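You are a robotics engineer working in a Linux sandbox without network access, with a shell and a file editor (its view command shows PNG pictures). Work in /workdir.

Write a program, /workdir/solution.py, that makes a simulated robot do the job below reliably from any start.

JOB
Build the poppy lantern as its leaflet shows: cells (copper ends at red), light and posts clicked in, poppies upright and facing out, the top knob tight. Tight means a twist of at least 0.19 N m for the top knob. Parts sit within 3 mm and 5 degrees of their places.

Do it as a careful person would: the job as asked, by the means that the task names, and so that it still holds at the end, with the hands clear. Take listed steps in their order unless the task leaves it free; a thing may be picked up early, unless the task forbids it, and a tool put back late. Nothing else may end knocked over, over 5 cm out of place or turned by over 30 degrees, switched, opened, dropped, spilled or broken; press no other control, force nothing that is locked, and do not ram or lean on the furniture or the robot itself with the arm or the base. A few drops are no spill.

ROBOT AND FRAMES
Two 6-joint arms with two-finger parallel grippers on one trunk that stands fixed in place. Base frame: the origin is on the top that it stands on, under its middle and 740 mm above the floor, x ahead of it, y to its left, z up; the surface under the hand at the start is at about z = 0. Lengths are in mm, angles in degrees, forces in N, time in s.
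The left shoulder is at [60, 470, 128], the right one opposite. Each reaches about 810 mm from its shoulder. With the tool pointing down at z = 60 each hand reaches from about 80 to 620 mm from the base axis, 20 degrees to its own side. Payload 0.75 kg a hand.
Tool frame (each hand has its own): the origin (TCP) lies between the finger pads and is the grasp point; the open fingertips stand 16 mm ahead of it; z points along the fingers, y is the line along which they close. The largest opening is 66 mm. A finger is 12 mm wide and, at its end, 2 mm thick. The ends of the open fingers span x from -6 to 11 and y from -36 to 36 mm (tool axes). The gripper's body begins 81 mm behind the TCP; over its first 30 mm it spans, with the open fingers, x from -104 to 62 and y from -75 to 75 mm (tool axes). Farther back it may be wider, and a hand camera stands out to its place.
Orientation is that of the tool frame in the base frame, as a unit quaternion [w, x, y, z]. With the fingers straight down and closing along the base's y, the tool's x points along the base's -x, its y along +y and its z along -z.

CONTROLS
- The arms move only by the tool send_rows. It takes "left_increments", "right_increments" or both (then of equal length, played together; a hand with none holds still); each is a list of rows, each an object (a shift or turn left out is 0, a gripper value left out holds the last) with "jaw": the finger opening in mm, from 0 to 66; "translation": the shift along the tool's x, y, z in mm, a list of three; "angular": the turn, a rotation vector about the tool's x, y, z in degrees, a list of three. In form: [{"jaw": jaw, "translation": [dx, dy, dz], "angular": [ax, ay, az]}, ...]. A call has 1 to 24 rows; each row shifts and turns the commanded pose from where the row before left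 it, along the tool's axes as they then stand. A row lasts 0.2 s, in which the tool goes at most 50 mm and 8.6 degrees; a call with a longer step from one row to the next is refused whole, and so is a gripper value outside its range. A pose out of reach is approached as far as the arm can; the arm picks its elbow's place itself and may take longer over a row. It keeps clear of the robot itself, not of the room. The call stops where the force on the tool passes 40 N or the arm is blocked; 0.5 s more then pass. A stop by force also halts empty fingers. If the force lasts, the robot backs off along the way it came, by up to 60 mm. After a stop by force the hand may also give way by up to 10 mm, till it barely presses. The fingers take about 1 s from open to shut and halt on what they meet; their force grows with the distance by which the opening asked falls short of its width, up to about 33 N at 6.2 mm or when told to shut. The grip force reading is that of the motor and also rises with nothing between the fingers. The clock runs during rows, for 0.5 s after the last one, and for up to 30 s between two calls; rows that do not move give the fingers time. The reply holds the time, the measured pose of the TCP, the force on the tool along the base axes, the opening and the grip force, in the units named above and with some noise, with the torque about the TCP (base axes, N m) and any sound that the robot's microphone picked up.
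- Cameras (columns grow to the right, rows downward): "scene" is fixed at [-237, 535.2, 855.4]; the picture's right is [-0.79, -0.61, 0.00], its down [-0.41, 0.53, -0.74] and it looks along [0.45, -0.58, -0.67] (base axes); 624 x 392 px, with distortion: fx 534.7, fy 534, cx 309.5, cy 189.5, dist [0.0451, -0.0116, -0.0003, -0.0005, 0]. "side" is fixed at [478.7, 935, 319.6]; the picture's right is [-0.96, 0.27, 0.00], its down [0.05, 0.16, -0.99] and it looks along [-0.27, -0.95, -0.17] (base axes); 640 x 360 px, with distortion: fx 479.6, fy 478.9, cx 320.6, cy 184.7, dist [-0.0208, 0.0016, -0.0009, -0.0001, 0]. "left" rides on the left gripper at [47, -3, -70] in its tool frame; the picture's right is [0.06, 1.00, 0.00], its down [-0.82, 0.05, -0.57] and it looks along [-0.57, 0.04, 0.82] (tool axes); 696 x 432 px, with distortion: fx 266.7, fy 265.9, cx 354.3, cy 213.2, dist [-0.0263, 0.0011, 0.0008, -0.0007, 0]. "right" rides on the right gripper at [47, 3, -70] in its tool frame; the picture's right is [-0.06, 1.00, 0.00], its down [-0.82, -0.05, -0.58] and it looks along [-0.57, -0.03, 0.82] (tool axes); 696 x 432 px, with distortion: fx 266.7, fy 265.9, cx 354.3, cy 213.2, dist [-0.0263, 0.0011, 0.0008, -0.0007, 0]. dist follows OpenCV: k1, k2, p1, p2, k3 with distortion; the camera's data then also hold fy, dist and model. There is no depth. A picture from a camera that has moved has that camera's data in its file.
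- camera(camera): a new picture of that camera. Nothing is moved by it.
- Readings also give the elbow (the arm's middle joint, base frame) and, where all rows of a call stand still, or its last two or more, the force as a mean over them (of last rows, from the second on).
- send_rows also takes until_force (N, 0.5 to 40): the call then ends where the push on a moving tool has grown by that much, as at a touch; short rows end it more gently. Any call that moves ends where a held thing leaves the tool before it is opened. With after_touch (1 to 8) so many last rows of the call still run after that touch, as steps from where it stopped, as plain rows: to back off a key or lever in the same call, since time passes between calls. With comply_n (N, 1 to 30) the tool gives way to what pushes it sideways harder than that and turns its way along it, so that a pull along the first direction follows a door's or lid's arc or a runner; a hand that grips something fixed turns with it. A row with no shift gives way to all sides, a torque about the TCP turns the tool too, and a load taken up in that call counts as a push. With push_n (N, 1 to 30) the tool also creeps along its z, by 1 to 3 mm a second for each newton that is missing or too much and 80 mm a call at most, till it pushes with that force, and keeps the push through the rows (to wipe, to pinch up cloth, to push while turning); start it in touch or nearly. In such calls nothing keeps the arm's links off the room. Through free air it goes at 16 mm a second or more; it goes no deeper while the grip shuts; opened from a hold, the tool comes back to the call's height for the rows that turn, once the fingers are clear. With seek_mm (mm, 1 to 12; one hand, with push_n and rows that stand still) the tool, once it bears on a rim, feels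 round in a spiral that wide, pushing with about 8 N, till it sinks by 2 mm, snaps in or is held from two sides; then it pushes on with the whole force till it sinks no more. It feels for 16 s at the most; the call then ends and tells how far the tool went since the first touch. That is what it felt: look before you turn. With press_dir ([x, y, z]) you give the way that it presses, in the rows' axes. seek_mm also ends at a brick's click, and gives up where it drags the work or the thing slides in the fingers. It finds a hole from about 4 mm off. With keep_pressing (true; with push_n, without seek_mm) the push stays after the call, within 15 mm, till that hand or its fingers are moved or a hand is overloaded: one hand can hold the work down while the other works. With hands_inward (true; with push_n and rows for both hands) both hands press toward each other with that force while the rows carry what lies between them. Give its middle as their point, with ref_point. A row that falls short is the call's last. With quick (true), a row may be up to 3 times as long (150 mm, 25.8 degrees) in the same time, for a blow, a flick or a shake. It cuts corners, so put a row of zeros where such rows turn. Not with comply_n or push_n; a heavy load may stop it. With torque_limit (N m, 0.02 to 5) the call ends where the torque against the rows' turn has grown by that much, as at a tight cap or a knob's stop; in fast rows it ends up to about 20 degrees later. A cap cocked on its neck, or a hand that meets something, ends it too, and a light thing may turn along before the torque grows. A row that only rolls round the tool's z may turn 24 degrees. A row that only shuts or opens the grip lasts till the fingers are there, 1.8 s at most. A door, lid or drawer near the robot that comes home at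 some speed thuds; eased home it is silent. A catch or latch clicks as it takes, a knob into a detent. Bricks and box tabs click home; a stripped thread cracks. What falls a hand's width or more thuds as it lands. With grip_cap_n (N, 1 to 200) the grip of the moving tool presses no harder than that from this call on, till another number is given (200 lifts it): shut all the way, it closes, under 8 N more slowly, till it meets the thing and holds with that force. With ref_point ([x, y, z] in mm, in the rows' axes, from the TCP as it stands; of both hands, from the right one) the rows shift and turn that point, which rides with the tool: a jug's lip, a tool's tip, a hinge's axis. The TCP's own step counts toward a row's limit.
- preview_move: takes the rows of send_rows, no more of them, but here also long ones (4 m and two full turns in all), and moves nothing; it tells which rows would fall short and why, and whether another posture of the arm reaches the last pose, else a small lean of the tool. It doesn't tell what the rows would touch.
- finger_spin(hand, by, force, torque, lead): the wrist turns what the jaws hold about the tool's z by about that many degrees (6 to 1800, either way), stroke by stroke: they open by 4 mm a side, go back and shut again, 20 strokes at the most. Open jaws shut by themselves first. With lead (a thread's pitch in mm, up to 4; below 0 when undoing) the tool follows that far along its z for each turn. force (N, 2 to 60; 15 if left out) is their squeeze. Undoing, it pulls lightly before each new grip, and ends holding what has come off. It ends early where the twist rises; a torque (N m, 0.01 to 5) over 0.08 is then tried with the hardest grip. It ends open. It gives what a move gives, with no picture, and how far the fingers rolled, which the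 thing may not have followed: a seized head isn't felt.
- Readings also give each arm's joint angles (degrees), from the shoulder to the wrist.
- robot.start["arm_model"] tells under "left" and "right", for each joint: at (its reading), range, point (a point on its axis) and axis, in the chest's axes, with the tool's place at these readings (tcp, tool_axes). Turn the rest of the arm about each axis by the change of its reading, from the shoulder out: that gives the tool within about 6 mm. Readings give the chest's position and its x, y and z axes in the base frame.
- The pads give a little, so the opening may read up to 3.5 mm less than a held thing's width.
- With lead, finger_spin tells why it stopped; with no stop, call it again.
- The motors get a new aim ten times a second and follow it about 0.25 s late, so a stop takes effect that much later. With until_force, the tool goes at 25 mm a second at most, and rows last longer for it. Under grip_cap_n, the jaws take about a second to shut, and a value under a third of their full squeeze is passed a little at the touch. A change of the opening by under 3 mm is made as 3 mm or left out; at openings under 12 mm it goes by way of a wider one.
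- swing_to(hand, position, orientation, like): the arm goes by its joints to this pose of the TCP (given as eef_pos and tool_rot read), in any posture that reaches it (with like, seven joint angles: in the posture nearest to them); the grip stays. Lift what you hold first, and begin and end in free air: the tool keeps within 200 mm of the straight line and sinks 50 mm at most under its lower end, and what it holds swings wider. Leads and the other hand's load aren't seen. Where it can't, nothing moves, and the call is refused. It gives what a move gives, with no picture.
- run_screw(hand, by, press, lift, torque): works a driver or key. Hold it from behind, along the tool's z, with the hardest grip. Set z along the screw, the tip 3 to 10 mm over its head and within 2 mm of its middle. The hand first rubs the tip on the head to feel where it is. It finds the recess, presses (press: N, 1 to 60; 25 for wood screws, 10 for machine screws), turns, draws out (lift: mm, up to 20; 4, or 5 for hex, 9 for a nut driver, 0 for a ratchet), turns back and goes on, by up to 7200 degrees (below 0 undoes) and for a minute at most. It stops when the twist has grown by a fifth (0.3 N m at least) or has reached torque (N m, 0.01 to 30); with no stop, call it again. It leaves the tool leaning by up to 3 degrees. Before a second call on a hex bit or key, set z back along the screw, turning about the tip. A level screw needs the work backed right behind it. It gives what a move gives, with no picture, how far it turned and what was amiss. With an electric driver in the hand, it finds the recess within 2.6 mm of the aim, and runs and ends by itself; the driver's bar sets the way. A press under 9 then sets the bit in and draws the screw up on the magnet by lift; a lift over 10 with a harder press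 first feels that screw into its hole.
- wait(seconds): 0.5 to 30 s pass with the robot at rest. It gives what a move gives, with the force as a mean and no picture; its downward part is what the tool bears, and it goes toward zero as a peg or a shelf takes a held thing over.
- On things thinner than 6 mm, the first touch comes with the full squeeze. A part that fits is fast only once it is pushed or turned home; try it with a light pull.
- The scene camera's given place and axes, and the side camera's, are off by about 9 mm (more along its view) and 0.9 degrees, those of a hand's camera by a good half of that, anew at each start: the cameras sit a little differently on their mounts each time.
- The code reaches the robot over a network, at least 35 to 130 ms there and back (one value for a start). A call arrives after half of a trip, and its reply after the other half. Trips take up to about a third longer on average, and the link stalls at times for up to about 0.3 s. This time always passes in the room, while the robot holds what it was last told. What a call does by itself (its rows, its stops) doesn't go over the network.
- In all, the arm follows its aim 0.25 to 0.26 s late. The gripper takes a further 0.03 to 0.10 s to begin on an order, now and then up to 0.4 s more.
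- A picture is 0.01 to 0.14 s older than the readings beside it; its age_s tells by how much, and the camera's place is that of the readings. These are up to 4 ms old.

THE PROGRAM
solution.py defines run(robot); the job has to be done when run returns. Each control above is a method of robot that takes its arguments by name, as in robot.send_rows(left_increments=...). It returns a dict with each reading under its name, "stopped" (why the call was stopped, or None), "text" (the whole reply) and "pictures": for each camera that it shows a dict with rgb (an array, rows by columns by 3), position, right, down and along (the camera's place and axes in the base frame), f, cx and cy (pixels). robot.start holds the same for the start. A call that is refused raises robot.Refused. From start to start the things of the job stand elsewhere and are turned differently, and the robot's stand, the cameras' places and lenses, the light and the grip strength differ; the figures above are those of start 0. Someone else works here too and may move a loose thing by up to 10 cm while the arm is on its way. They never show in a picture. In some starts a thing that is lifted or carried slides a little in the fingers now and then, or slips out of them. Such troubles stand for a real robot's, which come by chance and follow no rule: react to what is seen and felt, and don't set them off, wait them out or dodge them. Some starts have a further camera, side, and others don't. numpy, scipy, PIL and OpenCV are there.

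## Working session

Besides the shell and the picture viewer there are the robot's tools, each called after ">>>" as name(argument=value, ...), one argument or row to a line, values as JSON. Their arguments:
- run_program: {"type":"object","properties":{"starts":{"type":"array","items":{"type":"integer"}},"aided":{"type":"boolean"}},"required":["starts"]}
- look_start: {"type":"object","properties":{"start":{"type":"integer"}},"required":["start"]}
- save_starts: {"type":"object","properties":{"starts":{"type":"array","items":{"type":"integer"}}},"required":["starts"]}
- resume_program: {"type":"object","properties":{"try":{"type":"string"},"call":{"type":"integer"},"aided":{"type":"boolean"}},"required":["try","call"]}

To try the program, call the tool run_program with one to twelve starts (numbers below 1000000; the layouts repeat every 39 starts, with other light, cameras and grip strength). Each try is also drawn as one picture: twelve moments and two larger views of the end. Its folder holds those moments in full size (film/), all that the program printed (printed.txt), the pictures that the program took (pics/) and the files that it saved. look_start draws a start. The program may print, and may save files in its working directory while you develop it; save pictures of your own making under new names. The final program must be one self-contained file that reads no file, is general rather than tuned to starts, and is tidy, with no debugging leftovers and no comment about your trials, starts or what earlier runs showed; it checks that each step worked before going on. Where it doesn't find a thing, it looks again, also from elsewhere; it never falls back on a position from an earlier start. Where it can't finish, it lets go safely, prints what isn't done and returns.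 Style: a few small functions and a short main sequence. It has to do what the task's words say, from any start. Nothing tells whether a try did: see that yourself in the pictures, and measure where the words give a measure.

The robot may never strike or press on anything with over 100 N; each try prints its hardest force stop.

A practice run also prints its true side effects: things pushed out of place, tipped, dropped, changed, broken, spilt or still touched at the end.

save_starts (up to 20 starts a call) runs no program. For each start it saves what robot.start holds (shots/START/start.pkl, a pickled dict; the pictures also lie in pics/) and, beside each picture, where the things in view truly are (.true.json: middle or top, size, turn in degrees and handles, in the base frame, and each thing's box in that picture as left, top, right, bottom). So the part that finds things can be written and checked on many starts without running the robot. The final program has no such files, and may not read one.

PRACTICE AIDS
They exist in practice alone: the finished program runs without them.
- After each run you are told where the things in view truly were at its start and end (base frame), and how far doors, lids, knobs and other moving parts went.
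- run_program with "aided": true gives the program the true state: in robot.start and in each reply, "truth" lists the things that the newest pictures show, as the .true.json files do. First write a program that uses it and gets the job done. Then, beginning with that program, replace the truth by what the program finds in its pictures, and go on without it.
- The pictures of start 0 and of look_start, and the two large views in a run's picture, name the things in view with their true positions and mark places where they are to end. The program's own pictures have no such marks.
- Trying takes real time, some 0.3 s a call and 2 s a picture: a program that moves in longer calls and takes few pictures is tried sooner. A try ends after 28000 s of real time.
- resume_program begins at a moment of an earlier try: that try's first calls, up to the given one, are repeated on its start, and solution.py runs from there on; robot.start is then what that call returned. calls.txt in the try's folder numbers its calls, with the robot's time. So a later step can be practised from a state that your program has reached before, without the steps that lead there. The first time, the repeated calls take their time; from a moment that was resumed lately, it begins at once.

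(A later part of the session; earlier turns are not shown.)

View /workdir/v/a.png

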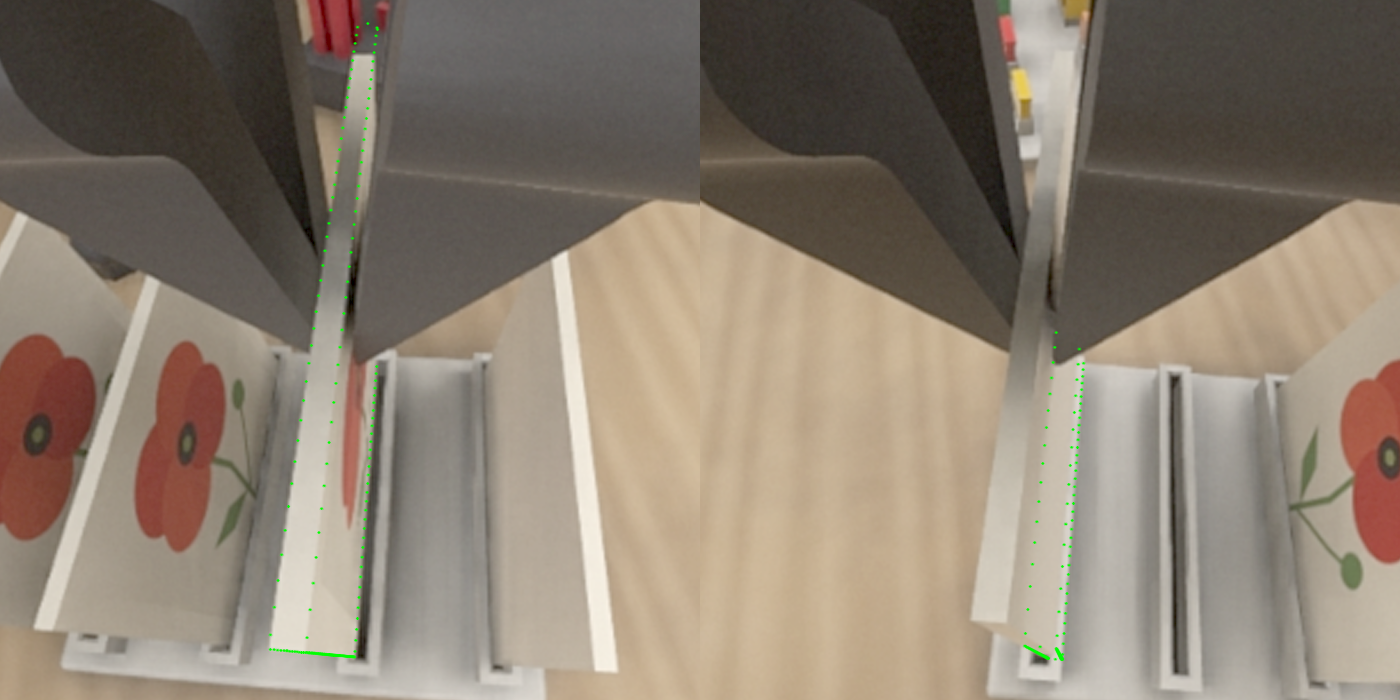

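```bash
cd /workdir; ls src; wc -l src/*.py; cat build.sh
```

```text
a_math.py
b_arm.py
c_space.py
d_shapes.py
e_vision.py
f_find.py
g_calibrate.py
h_bench.py
i_plan.py
j_build.py
x1.py
x2.py
x_dev.py
y3.py
y4.py
y5.py
   73 src/a_math.py
  174 src/b_arm.py
  111 src/c_space.py
  165 src/d_shapes.py
  152 src/e_vision.py
  163 src/f_find.py
   54 src/g_calibrate.py
  248 src/h_bench.py
  140 src/i_plan.py
  242 src/j_build.py
   58 src/x1.py
   48 src/x2.py
   49 src/x_dev.py
   65 src/y3.py
    4 src/y4.py
   22 src/y5.py
 1768 total
#!/bin/bash
# build.sh y3  => dev build with that main
cd /workdir; cat src/[a-w]_*.py src/x_dev.py src/$1.py > solution.py; python -c "import solution"
```

```bash
cd /workdir; cat src/a_math.py src/b_arm.py src/c_space.py
```

```text
"""Builds the poppy lantern: cells, light stick, posts, panes, top frame, roof and knob.

Lengths are in mm, angles in degrees, poses are 4x4 matrices in the base frame.
"""
import functools
import itertools

import cv2
import numpy as np
from scipy import ndimage
from scipy.optimize import least_squares
from scipy.spatial import ConvexHull
from scipy.spatial.distance import cdist
from scipy.spatial.transform import Rotation

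norm = np.linalg.norm


class Trouble(Exception):
    """A step did not work."""


# ---------------------------------------------------------------- poses

def shift(x=0., y=0., z=0.):
    T = np.eye(4)
    T[:3, 3] = x, y, z
    return T


def turn(axis, angle):
    i, j = {'x': (1, 2), 'y': (2, 0), 'z': (0, 1)}[axis]
    c, s = np.cos(np.radians(angle)), np.sin(np.radians(angle))
    T = np.eye(4)
    T[i, i], T[i, j], T[j, i], T[j, j] = c, -s, s, c
    return T


def pose(R, p):
    T = np.eye(4)
    T[:3, :3], T[:3, 3] = R, p
    return T


def inv(T):
    return pose(T[:3, :3].T, -T[:3, :3].T @ T[:3, 3])


def apply(T, points):
    return np.asarray(points, float) @ T[:3, :3].T + T[:3, 3]


def twist(v):
    """The pose of a shift and a rotation vector."""
    return pose(cv2.Rodrigues(np.radians(v[3:]))[0], v[:3])


def untwist(T):
    return np.r_[T[:3, 3], Rotation.from_matrix(T[:3, :3]).as_rotvec(degrees=True)]


def wrap(angle, period=360):
    return (angle + period / 2) % period - period / 2


def heading(v):
    return np.degrees(np.arctan2(v[1], v[0]))


DOWN = turn('y', 180)
UP = np.array([0., 0., 1.])


# ---------------------------------------------------------------- arms

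SHOULDER = {'left': np.array([60., 470., 128.]), 'right': np.array([60., -470., 128.])}
MOUNT = {'left': twist([47.4, -3.2, -69.7, -28.06, -26.4, 83.64]),
         'right': twist([47.3, 2.8, -69.2, -26.84, -28.53, 90.22])}
LOWEST = np.array([-165, -98, 22, -165, 15, -168])
HIGHEST = np.array([165, 66, 172, 165, 122, 168])
UPPER_ARM, FOREARM, HAND = np.hypot(59.55, 300), 300, 200
KINK = heading([300, 59.55])


def links(hand, q):
    """The frames of the upper arm, the forearm and the tool."""
    upper = shift(*SHOULDER[hand]) @ turn('z', q[0]) @ turn('y', q[1])
    fore = upper @ shift(59.55, 0, 300) @ turn('y', q[2]) @ turn('z', q[3])
    return upper, fore, fore @ shift(z=FOREARM) @ turn('y', q[4]) @ shift(z=HAND) @ turn('z', q[5])


def forward(hand, q):
    return links(hand, q)[2]


def inverse(hand, T):
    """The joint angles for a tool pose, elbow up and wrist bent down; stretched if it is out of reach."""
    w = T[:3, 3] - HAND * T[:3, 2] - SHOULDER[hand]
    c = np.clip((w @ w - UPPER_ARM ** 2 - FOREARM ** 2) / (2 * UPPER_ARM * FOREARM), -1, 1)
    s = np.sqrt(1 - c * c)
    waist, elbow = heading(w), heading([c, s]) + KINK
    shoulder = heading([w[2], norm(w[:2])]) - heading([UPPER_ARM + FOREARM * c, FOREARM * s]) - KINK
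    M = (turn('y', -shoulder - elbow) @ turn('z', -waist) @ T)[:3, :3]
    wrist = heading(M[:2, 2]), heading([M[2, 2], norm(M[:2, 2])]), heading([-M[2, 0], M[2, 1]])
    return np.array([waist, shoulder, elbow, *wrist])


def in_range(q):
    return (LOWEST < q).all() and (q < HIGHEST).all()


def sag(q):
    """How far the soft joints hang below their aim."""
    reach = 300 * np.sin(np.radians(q[1] + q[2])) + UPPER_ARM * np.sin(np.radians(q[1] + KINK))
    return np.array([0, .0022 * reach, .5, 0, 0, 0])


PLAY = np.array([.3, 1.3, .8, .6, .7, .5])     # a free joint rests at most this far from its aim
LAG = np.array([.15, .8, .25, .15, -.05, .2])  # how far it trails at the end of a run-up
RUN_UP = np.array([.8, 2.6, 0, 1.4, 0, 1.4])
FRICTION = np.array([0, 1.3, .5, 0, .4, 0])    # how much more it trails once it has turned back


class Arm:
    """One arm with its camera. Joint angles q are true ones: readings plus calibrated offsets."""

    def __init__(self, robot, hand):
        self.robot, self.hand = robot, hand
        self.offsets, self.mount = np.zeros(6), MOUNT[hand]
        self.load, self.lead, self.clicked, self.adrift = None, LAG, False, True
        self.note(robot.start)
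        self.aim = self.reading - sag(self.reading)

    def note(self, reply):
        w, x, y, z = reply[self.hand + '_tool_rot']
        R = Rotation.from_quat([x, y, z, w]).as_matrix()
        self.reading = inverse(self.hand, pose(R, reply[self.hand + '_eef_pos']))
        self.width, self.reply = reply[self.hand + '_width'], reply
        self.support, self.torque = reply[self.hand + '_wrist_force'][2], reply[self.hand + '_torque'][2]
        self.clicked |= any(sound in reply.get('heard', '') for sound in ('snap', 'click'))

    @property
    def q(self):
        return self.reading + self.offsets

    @property
    def T(self):
        return forward(self.hand, self.q)

    def solve(self, T):
        """Joint angles for T, or None if they are out of range."""
        q = inverse(self.hand, T)
        return q if in_range(q) else None

    def send(self, path, jaw=None, **options):
        """Aims at these joint angles, one row each."""
        for first in range(0, len(path), 24):
            rows = []
            for q in path[first:first + 24]:
                T = forward(self.hand, self.aim)
                step = untwist(inv(T) @ forward(self.hand, q - self.offsets - sag(q)))
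                step = np.r_[step[:3].round(1), step[3:].round(2)]
                rows.append({'translation': step[:3].tolist(), 'angular': step[3:].tolist()})
                self.aim = inverse(self.hand, T @ twist(step))
            if jaw is not None:
                rows[0]['jaw'] = float(np.clip(jaw, 0, 66))
            self.note(self.robot.send_rows(**{self.hand + '_increments': rows}, **options))
            if self.reply['stopped'] or 'push_n' in options:
                self.aim, self.adrift = self.reading - sag(self.reading), True
            if self.reply['stopped'] and not options:
                raise Trouble(f'the {self.hand} arm was stopped')

    @property
    def goal(self):
        """The joint angles that the present aim stands for."""
        return self.aim + self.offsets + sag(self.reading)

    def glide(self, way, speed=30):
        """Follows joint waypoints with a soft start and stop, at about speed mm a row."""
        way = np.array([self.goal, *way])
        dense = np.vstack([np.linspace(a, b, 6)[:-1] for a, b in zip(way, way[1:])] + [way[-1]])
        tools = [forward(self.hand, q) for q in dense]
        steps = [untwist(inv(a) @ b) for a, b in zip(tools, tools[1:])]
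        cost = np.cumsum([0] + [max(norm(s[:3]), 5 * norm(s[3:]), 1e-6) for s in steps]) / speed
        rows = int(cost[-1]) + 3
        pace = np.minimum(1, np.minimum(np.arange(1, rows + 1), np.arange(rows, 0, -1)) / 3)
        at = np.cumsum(pace) / pace.sum() * cost[-1]
        self.send(np.stack([np.interp(at, cost, joint) for joint in dense.T], 1))

    def settle(self, T, tip, tolerance):
        """Comes down to T, again and again in the same way, till the point tip is that near its place."""
        q = inverse(self.hand, T)
        back, self.lead = inverse(self.hand, shift(z=10) @ T) - q - RUN_UP, LAG.copy()
        self.glide([q + self.lead + back], 15)
        for attempt in range(12):
            self.send([q + self.lead + f * back for f in (1, 1, .8, .6, .42, .27, .15, .06, 0)])
            miss = apply(T, tip) - apply(self.T, tip)
            log('   settle', miss, q - self.q)  #dev
            if norm(miss * (1, 1, .3)) < tolerance * (1 + .12 * attempt):
                break
            self.lead += (q - self.q) / (1.5 + attempt)

    def height(self, T):
        return self.T[2, 3] - T[2, 3]

    def plumb(self, T, height, speed=4):
        """Goes straight down or up to that height over T, leading the joints by their friction."""
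        start = forward(self.hand, self.goal - self.lead)[2, 3] - T[2, 3]
        way = np.array([inverse(self.hand, shift(z=z) @ T) for z in np.linspace(start, height, 7)])
        rising = FRICTION * np.clip(way[-1] - way[0], -1, 1) if height > max(start, 5) else 0
        self.glide(way[1:] + self.lead + rising, speed)

    def rise(self, T, height):
        self.plumb(T, height, 8)
        if self.adrift:
            self.resync()

    def feel(self, force):
        """Presses down, and feels round for the hole where the load bears on a rim."""
        self.send([self.goal] * 2, push_n=force, seek_mm=3, press_dir=(-self.T[2, :3]).round(4).tolist())
        self.lead = np.zeros(6)

    def roll(self, angle):
        """Turns the tool about its own axis."""
        count = int(np.ceil(abs(angle) / 22))
        row = {'angular': [0, 0, round(angle / count, 2)]}
        self.note(self.robot.send_rows(**{self.hand + '_increments': [row] * count}))
        self.aim[5] += count * row['angular'][2]
        if self.reply['stopped']:
            self.aim, self.adrift = self.reading - sag(self.reading), True
            raise Trouble(f'the {self.hand} wrist was stopped')

    def jaw(self, width):
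        self.send([self.goal] * (4 if width else 6), jaw=width)

    def resync(self):
        """Sets the aim afresh, after the robot has shifted it by itself."""
        rest, self.adrift = self.reading - sag(self.reading), False
        self.aim = np.clip(self.aim, rest - PLAY, rest + PLAY)
        T = forward(self.hand, self.aim)
        x, y, z, w = Rotation.from_matrix(T[:3, :3]).as_quat().tolist()
        self.note(self.robot.swing_to(hand=self.hand, position=T[:3, 3].tolist(), orientation=[w, x, y, z]))

    def look(self):
        return View(self, self.robot.camera(camera=self.hand)['pictures'][self.hand])


# ---------------------------------------------------------------- free space

def finger_balls():
    balls = []
    for z, count in (14, 5), (10, 5), (5, 4), (-2, 3), (-10, 3), (-20, 3), (-32, 3), (-46, 4), (-62, 3):
        back = min(15 - z, 56)
        r = 1.1 + .165 * back
        xs = np.linspace(-2 - .42 * back + r, 9.3 + .28 * back - r, count)
        balls += [(x, .095 * back + r, z, r) for x in xs]
    return np.array(balls)


FINGER_BALLS = finger_balls()
BODY_BALLS = np.array([(x, y, -90, 19) for x in (-9, 9) for y in np.linspace(-64, 64, 8)]
                      + [(52, 0, -82, 16), (35, 0, -88, 10), (0, 0, -122, 35), (-28, 0, -112, 24),
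                         (0, 0, -160, 42), (0, 0, -200, 42)]
                      + [(x, y, z, 22) for x, z in ((-90, -114), (-68, -124), (-50, -130)) for y in (-9, 9)])
FOREARM_BALLS = np.array([(0, 0, z, r) for z, r in ((0, 40), (50, 28), (90, 26), (130, 26), (170, 28),
                                                    (205, 32), (240, 34))])
UPPER_BALLS = np.array([(0, 0, z, 28) for z in range(60, 301, 48)])
PLINTH_BALLS = np.array([(0, 0, -80, 80), (0, 0, -10, 70)]
                        + [(80 * np.cos(a), 80 * np.sin(a), -128, 26) for a in np.arange(16) * np.pi / 8])
POLE_BALLS = np.array([(5, 0, 20, 55), (0, 0, 65, 42)] + [(-.2 * z + 15, 0, z, 34) for z in range(100, 560, 40)])


def placed(T, balls):
    return np.c_[apply(T, balls[:, :3]), balls[:, 3]]


def hand_balls(width):
    finger = FINGER_BALLS + [0, width / 2, 0, 0]
    return np.vstack([finger, finger * [1, -1, 1, 1], BODY_BALLS])


def ball_gap(a, b):
    return (cdist(a[:, :3], b[:, :3]) - a[:, 3:] - b[:, 3]).min()


class Space:
    """What one arm has to keep clear of: the table, the things on it and the robot itself."""

    def __init__(self, arm, things, other=None):
        self.arm = arm
        boxes = [(inv(t.T @ shift(*middle)), half) for t in things for middle, half in t.kind.boxes]
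        self.turns = np.array([T[:3, :3] for T, _ in boxes]).reshape(-1, 3).T
        self.shifts = np.array([T[:3, 3] for T, _ in boxes]).ravel()
        self.halves = np.array([half for _, half in boxes]).ravel()
        self.balls = np.vstack([POLE_BALLS] + [PLINTH_BALLS + [*p, 0] for p in SHOULDER.values()])
        if other:
            upper, fore, tool = links(other.hand, other.q)
            self.balls = np.vstack([self.balls, placed(upper, UPPER_BALLS), placed(fore, FOREARM_BALLS),
                                    placed(tool, self.body(other.width, other.load))])

    @staticmethod
    def body(width, load=None):
        """The hand and what it holds, in the tool frame."""
        return np.vstack([hand_balls(width)] + ([placed(load.grip, load.kind.balls)] if load else []))

    def gap(self, q, body):
        """The least distance from the arm with this hand to anything."""
        upper, fore, tool = links(self.arm.hand, q)
        hand, fore, upper = placed(tool, body), placed(fore, FOREARM_BALLS), placed(upper, UPPER_BALLS)
        balls = np.vstack([hand, fore, upper[3:]])
        own = ball_gap(hand, np.vstack([fore[:-1], upper])) + 14
        return min(self.clearance(balls), (balls[:, 2] - balls[:, 3]).min(), own)

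    def clearance(self, balls):
        beyond = np.maximum(np.abs(balls[:, :3] @ self.turns + self.shifts) - self.halves, 0) ** 2
        boxes = np.sqrt(beyond.reshape(len(balls), -1, 3).sum(2).min(1, initial=1e6)) - balls[:, 3]
        return min(boxes.min(), ball_gap(balls, self.balls))

    def room(self, T, body):
        q = self.arm.solve(T)
        return -1 if q is None else self.gap(q, body)

    def passes(self, a, b, body, margin):
        """Whether the joint move from a to b keeps the margin; near its ends their own gaps will do."""
        steps = int(np.abs(b - a) @ [9, 9, 8, 5, 5, 2] / 15) + 2
        first, last = self.gap(a, body), self.gap(b, body)
        for k in np.argsort(np.arange(steps) * .618 % 1):
            q = a + (b - a) * (k + .5) / steps
            need = min(margin, first - 1 + k, last - 1 + steps - 1 - k)
            if self.gap(q, body) < need:
                return False
        return True

    def raised(self, q, by):
        """q with the tool lifted, and drawn in as far as the reach demands."""
        T = forward(self.arm.hand, q)
        inward = (SHOULDER[self.arm.hand] - T[:3, 3]) * [1, 1, 0]
        lifted = (self.arm.solve(shift(*(f * inward + by * UP)) @ T) for f in (0, .05, .1, .2, .3))
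        return next((p for p in lifted if p is not None), q)

    def route(self, goal, body, margin=20):
        """Joint waypoints from where the arm stands to the goal, or None."""
        start, rng = self.arm.q, np.random.default_rng(0)
        lifts = [(0, 0), (60, 60), (120, 40), (40, 120), (120, 120), (200, 200)]
        for attempt in range(150):
            up, down = lifts[attempt % len(lifts)]
            way = [self.raised(start, up), self.raised(goal, down), goal] if up else [goal]
            if attempt >= len(lifts):
                via = (start + goal) / 2 + rng.normal([0, -15, -5, 0, 0, 0], [20, 15, 20, 25, 20, 40])
                if not in_range(via):
                    continue
                way.insert(len(way) // 2, via)
            if (all(self.gap(q, body) > margin for q in way[:-1])
                    and all(self.passes(a, b, body, margin) for a, b in zip([start] + way, way))):
                return way
        return None
```

```bash
cd /workdir; cat src/d_shapes.py src/e_vision.py
```

```text
# ---------------------------------------------------------------- shapes

QUARTERS = [turn('z', angle) for angle in (0, 90, 180, 270)]


def block(x, y, z):
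    return np.array(list(itertools.product(x, y, z)), float)


def ring(radius, z, sides=24):
    a = np.arange(sides) * 2 * np.pi / sides
    return np.c_[radius * np.cos(a), radius * np.sin(a), np.full(sides, z)]


def lathe(*profile, sides=24):
    return np.vstack([ring(radius, z, sides) for radius, z in profile])


def square(half, z):
    return apply(turn('z', 45), ring(half * 2 ** .5, z, 4))


def slab(half, bottom, top):
    return block((-half, half), (-half, half), (bottom, top))


def fourfold(points, x=0, y=0):
    return [apply(Q @ shift(x, y), points) for Q in QUARTERS]


def hull_edges(points):
    """The planes of a convex solid, and its edges with the normals of their two faces."""
    hull = ConvexHull(points)
    normals, edges = hull.equations[:, :3], []
    for i, (corners, neighbours) in enumerate(zip(hull.simplices, hull.neighbors)):
        edges += [(*points[np.delete(corners, k)], normals[i], normals[j])
                  for k, j in enumerate(neighbours) if j > i and normals[i] @ normals[j] < .9999]
    return np.unique(hull.equations.round(5), axis=0), edges


class Kind:
    """The shape of a thing: convex solids, lines on them (a polyline and its face's normal), and faint bumps."""

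    def __init__(self, name, solids, lines=(), bumps=(), step=2.):
        self.name, self.solids, self.lines = name, solids, lines
        self.planes, edges = zip(*map(hull_edges, solids))
        edges += ([(a, b, n, n) for line, n in lines for a, b in zip(line, line[1:])],)
        rows = []
        for k, group in enumerate(edges):
            for a, b, n1, n2 in group:
                count = max(1, int(norm(b - a) / step))
                rows += [np.r_[a + (b - a) * (i + .5) / count, (b - a) / count, n1, n2, k] for i in range(count)]
        rows = np.array(rows)
        drawn = rows[:, 12] == len(solids)
        for k, planes in enumerate(self.planes):
            buried = (rows[:, :3] @ planes[:, :3].T + planes[:, 3]).max(1) < .05
            keep = drawn | ~buried | (rows[:, 12] == k)
            rows, drawn = rows[keep], drawn[keep]
        self.points, self.pieces, self.left, self.right = np.split(rows[:, :12], 4, 1)
        self.drawn, self.sharp = drawn, (self.left * self.right).sum(1) < .7
        self.boxes = [((s.max(0) + s.min(0)) / 2, np.ptp(s, axis=0) / 2) for s in (*solids, *bumps)]
        corners = np.vstack(solids)
        self.middle, self.half = (corners.max(0) + corners.min(0)) / 2, np.ptp(corners, axis=0) / 2
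        self.bottom, radius = corners[:, 2].min(), min(self.half.min(), 8)
        fill = block(*(np.linspace(radius - h, h - radius, int(np.ceil(h / 12 + .3))) for h in self.half))
        self.balls = np.c_[fill + self.middle, np.full(len(fill), radius)]

    def hides(self, eye, points, grow=-.15):
        """Which points this shape covers for the eye."""
        hidden = np.zeros(len(points), bool)
        for planes in self.planes:
            a = planes[:, :3] @ eye + planes[:, 3] - grow
            b = points @ planes[:, :3].T + planes[:, 3] - grow
            t = a / np.where(a == b, 1e-9, a - b)
            enters = np.where(a > 0, np.where(b < 0, t, 2), 0).max(1)
            leaves = np.where((a <= 0) & (b > 0), t, 1).min(1)
            hidden |= enters < leaves
        return hidden

    def outline(self, eye):
        """The indices of the edge points that the eye sees."""
        toward = eye - self.points
        left, right = (toward * self.left).sum(1) > 0, (toward * self.right).sum(1) > 0
        facing = (toward * self.left).sum(1) > .4 * norm(toward, axis=1)
        i = np.flatnonzero((left != right) | (left & self.sharp) | (facing & self.drawn))
        return i[~self.hides(eye, self.points[i])]


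def openings(loops):
    return [(np.vstack([loop, loop[:1]]), UP) for loop in loops]


ALONG_X = turn('y', 90)
POST_SOCKETS = (-58.5, -19.5, 19.5, 58.5)
RACK_SLOTS = (-54, -18, 18, 54)

BASE = Kind('base', [slab(62, 0, 26)] + [block((x - 1.6, x + 1.6), (y - 7.7, y + 7.7), (25, 40))
                                          for x in (-27.7, 27.7) for y in (-26, 26)],
            openings(fourfold(square(5.25, 26), 46, 46) + [square(6.6, 26)]),
            [block((x - 2.5, x + 2.5), (y - 10.5, y + 10.5), (26, 35)) for x in (-20, 20) for y in (-26, 26)])
CELL = Kind('cell', [apply(ALONG_X, lathe((7, -24.5), (7, 24.3)))],
            [(apply(ALONG_X, ring(7.01, 8.4)[[k - 1, k]]), apply(ALONG_X, ring(1, 0, 48)[2 * k - 1]))
             for k in range(24)])
CHIP = np.array([(9.7, -1.8, -2.5), (9.7, 1.8, -2.5), (9.7, 1.8, 2.5), (9.7, -1.8, 2.5), (9.7, -1.8, -2.5)])
STICK = Kind('light stick', [lathe((9, 8), (9, 58.7), (7.8, 59.8)), lathe((10.5, 0), (10.5, 12)), slab(6, -11.8, 1)],
             [(apply(turn('z', a) @ shift(z=z + .3), CHIP), turn('z', a)[:3, 0])
              for a in range(0, 360, 45) for z in (20, 30, 40, 50)])
POST = Kind('post', fourfold(np.vstack([block((2.2, 8), (2.2, 8), (0, 90)), block((4, 8), (4, 8), (95.3,))]))
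            + [slab(4, 0, 94.5), slab(4.9, -12, 1), lathe((3.55, 92), (3.55, 101.8), (2, 103.3), sides=16)])
PANE = Kind('pane', [block((-1.5, 1.5), (-41, 41), (0, 92))])
FRAME = Kind('top frame', [slab(56.1, 0, 8), lathe((10, 6), (10, 24.3)), lathe((2.8, 23), (2.8, 47.5), sides=12)],
             openings(fourfold(ring(4.3, 8, 12), 46, 46) + fourfold(square(16.7, 8), 21.5, 21.5)))
ROOF = Kind('roof', [np.vstack([slab(61, 0, 6.6), [(0, 0, 27.3)]]), lathe((14, 10), (14, 35.6))],
            openings([ring(3.7, 35.6, 12)]))
KNOB = Kind('knob', [lathe((12.2, 0), (12.2, 12), sides=8),
                     lathe((12, 11), (13.3, 17.2), (12.8, 21), (7.8, 27), (.5, 31), sides=8)])
STAND = Kind('stand', [block((-110, 19.5), (-74.7, 74.7), (0, 4.5))]
             + [slab(8.3, 4, 19) + (0, y, 0) for y in POST_SOCKETS],
             bumps=[slab(10, 4, 19) + (-68, -45, 0)]
             + [block((x - 10.5, x + 10.5), (y - 2.5, y + 2.5), (4, 15)) for x in (-88, -48) for y in (16, 54)])
RACK = Kind('rack', [block((-67.5, 67.5), (-50, 50), (0, 5))]
            + [block((x - 5.3, x + 5.3), (-45.5, 45.5), (4, 19)) for x in RACK_SLOTS],
            openings([square(1, 19) * (2.6, 43, 1) + (x, 0, 0) for x in RACK_SLOTS]))
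LEAFLET = Kind('leaflet', [block((0, 3), (-211, 211), (0, 294))], step=6)
WALL = Kind('wall', [block((-500, 900), (-80, 0), (0, 900))], step=999)


@functools.cache
def hand_kind(width):
    finger = np.vstack([block((-1.5, 8.8), (0, 1.7), (15,)), block((-21, 19), (4.9, 24.4), (-37,)),
                        block((-25, 27), (6, 30), (-45, -62))]) + (0, width / 2, 0)
    return Kind('hand', [finger, finger * (1, -1, 1), block((-104, 30), (-75, 75), (-200, -78))], step=50)


def assembly(parts):
    """One shape made of these (kind, pose) pairs."""
    return Kind('assembly', [apply(T, solid) for kind, T in parts for solid in kind.solids],
                [(apply(T, line), T[:3, :3] @ normal) for kind, T in parts for line, normal in kind.lines], step=3)


class Thing:
    """A thing of some kind at the pose T, maybe in a seat, and home once it is fitted for good.

    While it is held, grip is its pose in the tool frame.
    """

    def __init__(self, kind, T, seat=None):
        self.kind, self.T, self.seat, self.grip, self.home = kind, T, seat, None, False

    @property
    def middle(self):
        return apply(self.T, self.kind.middle)


class Seat:
    """A place on a carrier, or on the table, into which a thing slides down by depth."""

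    def __init__(self, carrier, place, depth=0):
        self.carrier, self.place, self.depth = carrier, place, depth

    @property
    def T(self):
        return self.carrier.T @ self.place if self.carrier else self.place


# ---------------------------------------------------------------- pictures

LINEAR = (np.arange(256, dtype=np.float32) / 255) ** 2.2
COLOURS = 'red', 'blue', 'copper', 'yellow', 'wood', 'dark', 'pale'


def ramp(x, zero, one):
    return np.clip((x - zero) / (one - zero), 0, 1)


def sample(image, uv, way=cv2.INTER_LINEAR):
    uv = uv.astype(np.float32)
    return cv2.remap(image, uv[..., 0], uv[..., 1], way, borderMode=cv2.BORDER_REPLICATE)


class View:
    """A picture from a hand's camera."""

    def __init__(self, arm, picture):
        self.arm, self.rgb = arm, np.asarray(picture['rgb'])
        self.focus = np.array([picture['f'], picture['fy']])
        self.centre, self.dist = np.array([picture['cx'], picture['cy']]), picture['dist']
        axes = Rotation.from_matrix(np.array([picture['right'], picture['down'], picture['along']]).T)
        self.reading = inverse(arm.hand, pose(axes.as_matrix(), picture['position']) @ inv(MOUNT[arm.hand]))
        self.fingers = hand_kind(round(arm.width))
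        self.load = [(arm.load.kind, arm.load.grip)] if arm.load else []
        self.place()

    def place(self):
        self.tool = forward(self.arm.hand, self.reading + self.arm.offsets)
        self.T = self.tool @ self.arm.mount

    def light(self):
        return LINEAR[self.rgb]

    def tones(self):
        return np.log(cv2.GaussianBlur(self.rgb.astype(np.float32), (0, 0), .7) + 4)

    def colours(self):
        """How much each pixel has of each of COLOURS, judged against the table's; last, where the sight is free."""
        r, g, b = np.moveaxis(self.tones - self.arm.wood, 2, 0)
        r, b = r - g, b - g
        grey = ramp(r, -.04, -.1) * ramp(r, -.4, -.3) * ramp(b, .04, .12)
        free = np.ones(g.shape, np.float32)
        for solid in self.fingers.solids[:2] + [apply(grip, s) for kind, grip in self.load for s in kind.solids]:
            corners = self.pixels(apply(inv(self.arm.mount), solid))[0]
            cv2.fillConvexPoly(free, cv2.convexHull(corners.round().astype(np.int32)), 0)
        colours = dict(red=ramp(r, .25, .5) * ramp(b, -.1, .05), blue=ramp(r, -.3, -.45),
                       copper=ramp(r, .06, .2) * ramp(b, -.05, -.2),
                       yellow=ramp(b + 1.5 * r, -.06, -.2) * ramp(r, .02, -.04) * ramp(g, -.2, .1),
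                       wood=ramp(np.hypot(r, b), .14, .07) * ramp(g, -1.1, -.8),
                       dark=grey * ramp(g, -.1, -.35), pale=grey * ramp(g, -.3, 0))
        return np.dstack([colours[name] for name in COLOURS] + [free]) * cv2.erode(free, np.ones((7, 7)))[..., None]

    def colours_at(self, points):
        """The colours at a grid of points; all zero where they are not in the picture."""
        uv, inside = self.pixels(apply(inv(self.T), points))
        return sample(self.colours, uv) * inside[..., None]

    def pixels(self, points):
        """The pixels of points in the camera's frame, and which of them lie in the picture."""
        x, y = (points[..., k] / np.maximum(points[..., 2], 1) for k in (0, 1))
        k1, k2, p1, p2, _ = self.dist
        r = np.minimum(x * x + y * y, 4)
        gain = 1 + r * (k1 + r * k2)
        uv = np.stack([x * gain + 2 * p1 * x * y + p2 * (r + 2 * x * x),
                       y * gain + 2 * p2 * x * y + p1 * (r + 2 * y * y)], -1) * self.focus + self.centre
        inside = (points[..., 2] > 10) & (uv > 3).all(-1) & (uv < np.array(self.rgb.shape[1::-1]) - 4).all(-1)
        return uv, inside

    def clear(self, points, things, sought=None):
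        """Which points neither these things hide, nor the hand, nor a load other than the sought kind."""
        free = np.ones(len(points), bool)
        load = [(kind, self.tool @ grip) for kind, grip in self.load if kind is not sought]
        for kind, T in [(self.fingers, self.tool)] + load + [(t.kind, t.T) for t in things]:
            eye, local = apply(inv(T), self.T[:3, 3]), apply(inv(T), points)
            free &= ~kind.hides(eye, local, .8 if kind is self.fingers else -.3)
        return free

    def outline(self, kind, T, things):
        """Where a thing's edges should show: pixels, normals, weights, and their shift per twist of the thing."""
        seen = inv(self.T) @ T
        i = kind.outline(inv(seen)[:3, 3])
        i = i[self.pixels(apply(seen, kind.points[i]))[1]]
        i = i[self.clear(apply(T, kind.points[i]), things, kind)]
        points = apply(seen, kind.points[i])
        uv = self.pixels(points)[0]
        along = self.pixels(apply(seen, kind.points[i] + .1 * kind.pieces[i]))[0] - uv
        length = norm(along, axis=1) + 1e-9
        normal = along[:, ::-1] * (1, -1) / length[:, None]
        across = np.c_[normal, -(normal * points[:, :2]).sum(1) / points[:, 2]] * self.focus[0] / points[:, 2:]
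        across = across @ seen[:3, :3]
        return uv, normal, np.minimum(1, length / .3), np.c_[across, np.radians(np.cross(kind.points[i], across))]

    def edges(self, uv, normal, reach):
        """At which offsets along each normal the picture has edges, and how clear they are, from 0 to 1."""
        t = np.arange(-reach - 1, reach + 1.01, .5)
        line, along = uv[:, None] + t[:, None] * normal[:, None], normal[:, None, ::-1] * (1, -1)
        profile = sum(sample(self.light, line + k * along, cv2.INTER_CUBIC) for k in (-1, 0, 1)) / 3
        slope = norm(profile[:, 3:] - profile[:, :-3], axis=2)
        level = norm(profile[:, 4:-1] + profile[:, 1:-4], axis=2) / 2
        before, here, after = slope[:, :-2], slope[:, 1:-1], slope[:, 2:]
        peak = (here > before) & (here >= after)
        offset = t[2:-3] + .25 + .25 * peak * (before - after) / np.where(peak, before - 2 * here + after, -1)
        strength = (here / (.06 * (level + .002) ** .6)) ** 3
        return offset, peak * strength / (1 + strength)


def motions(spread):
    """A spread, given for the six parts of a twist or as a list of twists, as such a list."""
    return np.diag(spread) if np.ndim(spread) == 1 else spread


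class Fit:
    """The pose at which a shape's edges best match those in some pictures.

    spread is how far the guess may be off, in its own frame; slack is how far each camera's pose may be.
    """

    def __init__(self, kind, guess, spread, views, things=(), reaches=(8, 4, 2.5), slack=.5):
        prior = np.diag(np.tile(slack * np.array([1, 1, 1, .5, .5, .5]), 1 + len(views)) ** -2.)
        prior[:6, :6] = np.linalg.inv(motions(spread).T @ motions(spread))
        x = np.zeros(len(prior))
        self.T, self.score, self.seen, self.sure = guess, 0, 0, prior[:6, :6]
        for reach in reaches:
            parts = []
            for k, view in enumerate(views):
                own = slice(6 + 6 * k, 12 + 6 * k)
                uv, normal, weight, moves = view.outline(kind, guess @ twist(x[:6]) @ twist(x[own]), things)
                if len(uv) > 5:
                    J = np.zeros((len(uv), len(x)))
                    J[:, :6] = J[:, own] = moves
                    parts.append((J, weight, *view.edges(uv, normal, reach)))
            if not parts:
                return
            J, weight, offset, strength = map(np.concatenate, zip(*parts))
            step = np.zeros(len(x))
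            for blur in np.geomspace(reach / 2, max(.5, reach / 8), 8):
                near = strength * np.exp(-.5 * ((offset - (J @ step)[:, None]) / blur) ** 2)
                found = near.sum(1) + 1e-9
                pull = weight * found / (found + .25)
                weighted = J.T * pull / (2 * blur) ** 2
                H = weighted @ J + prior
                step = np.linalg.solve(H, weighted @ ((near * offset).sum(1) / found) - prior @ x)
            x += step
        self.T, self.score, self.seen = guess @ twist(x[:6]), pull.sum() / weight.sum(), weight.sum()
        self.sure = np.linalg.inv(np.linalg.inv(H)[:6, :6])
```

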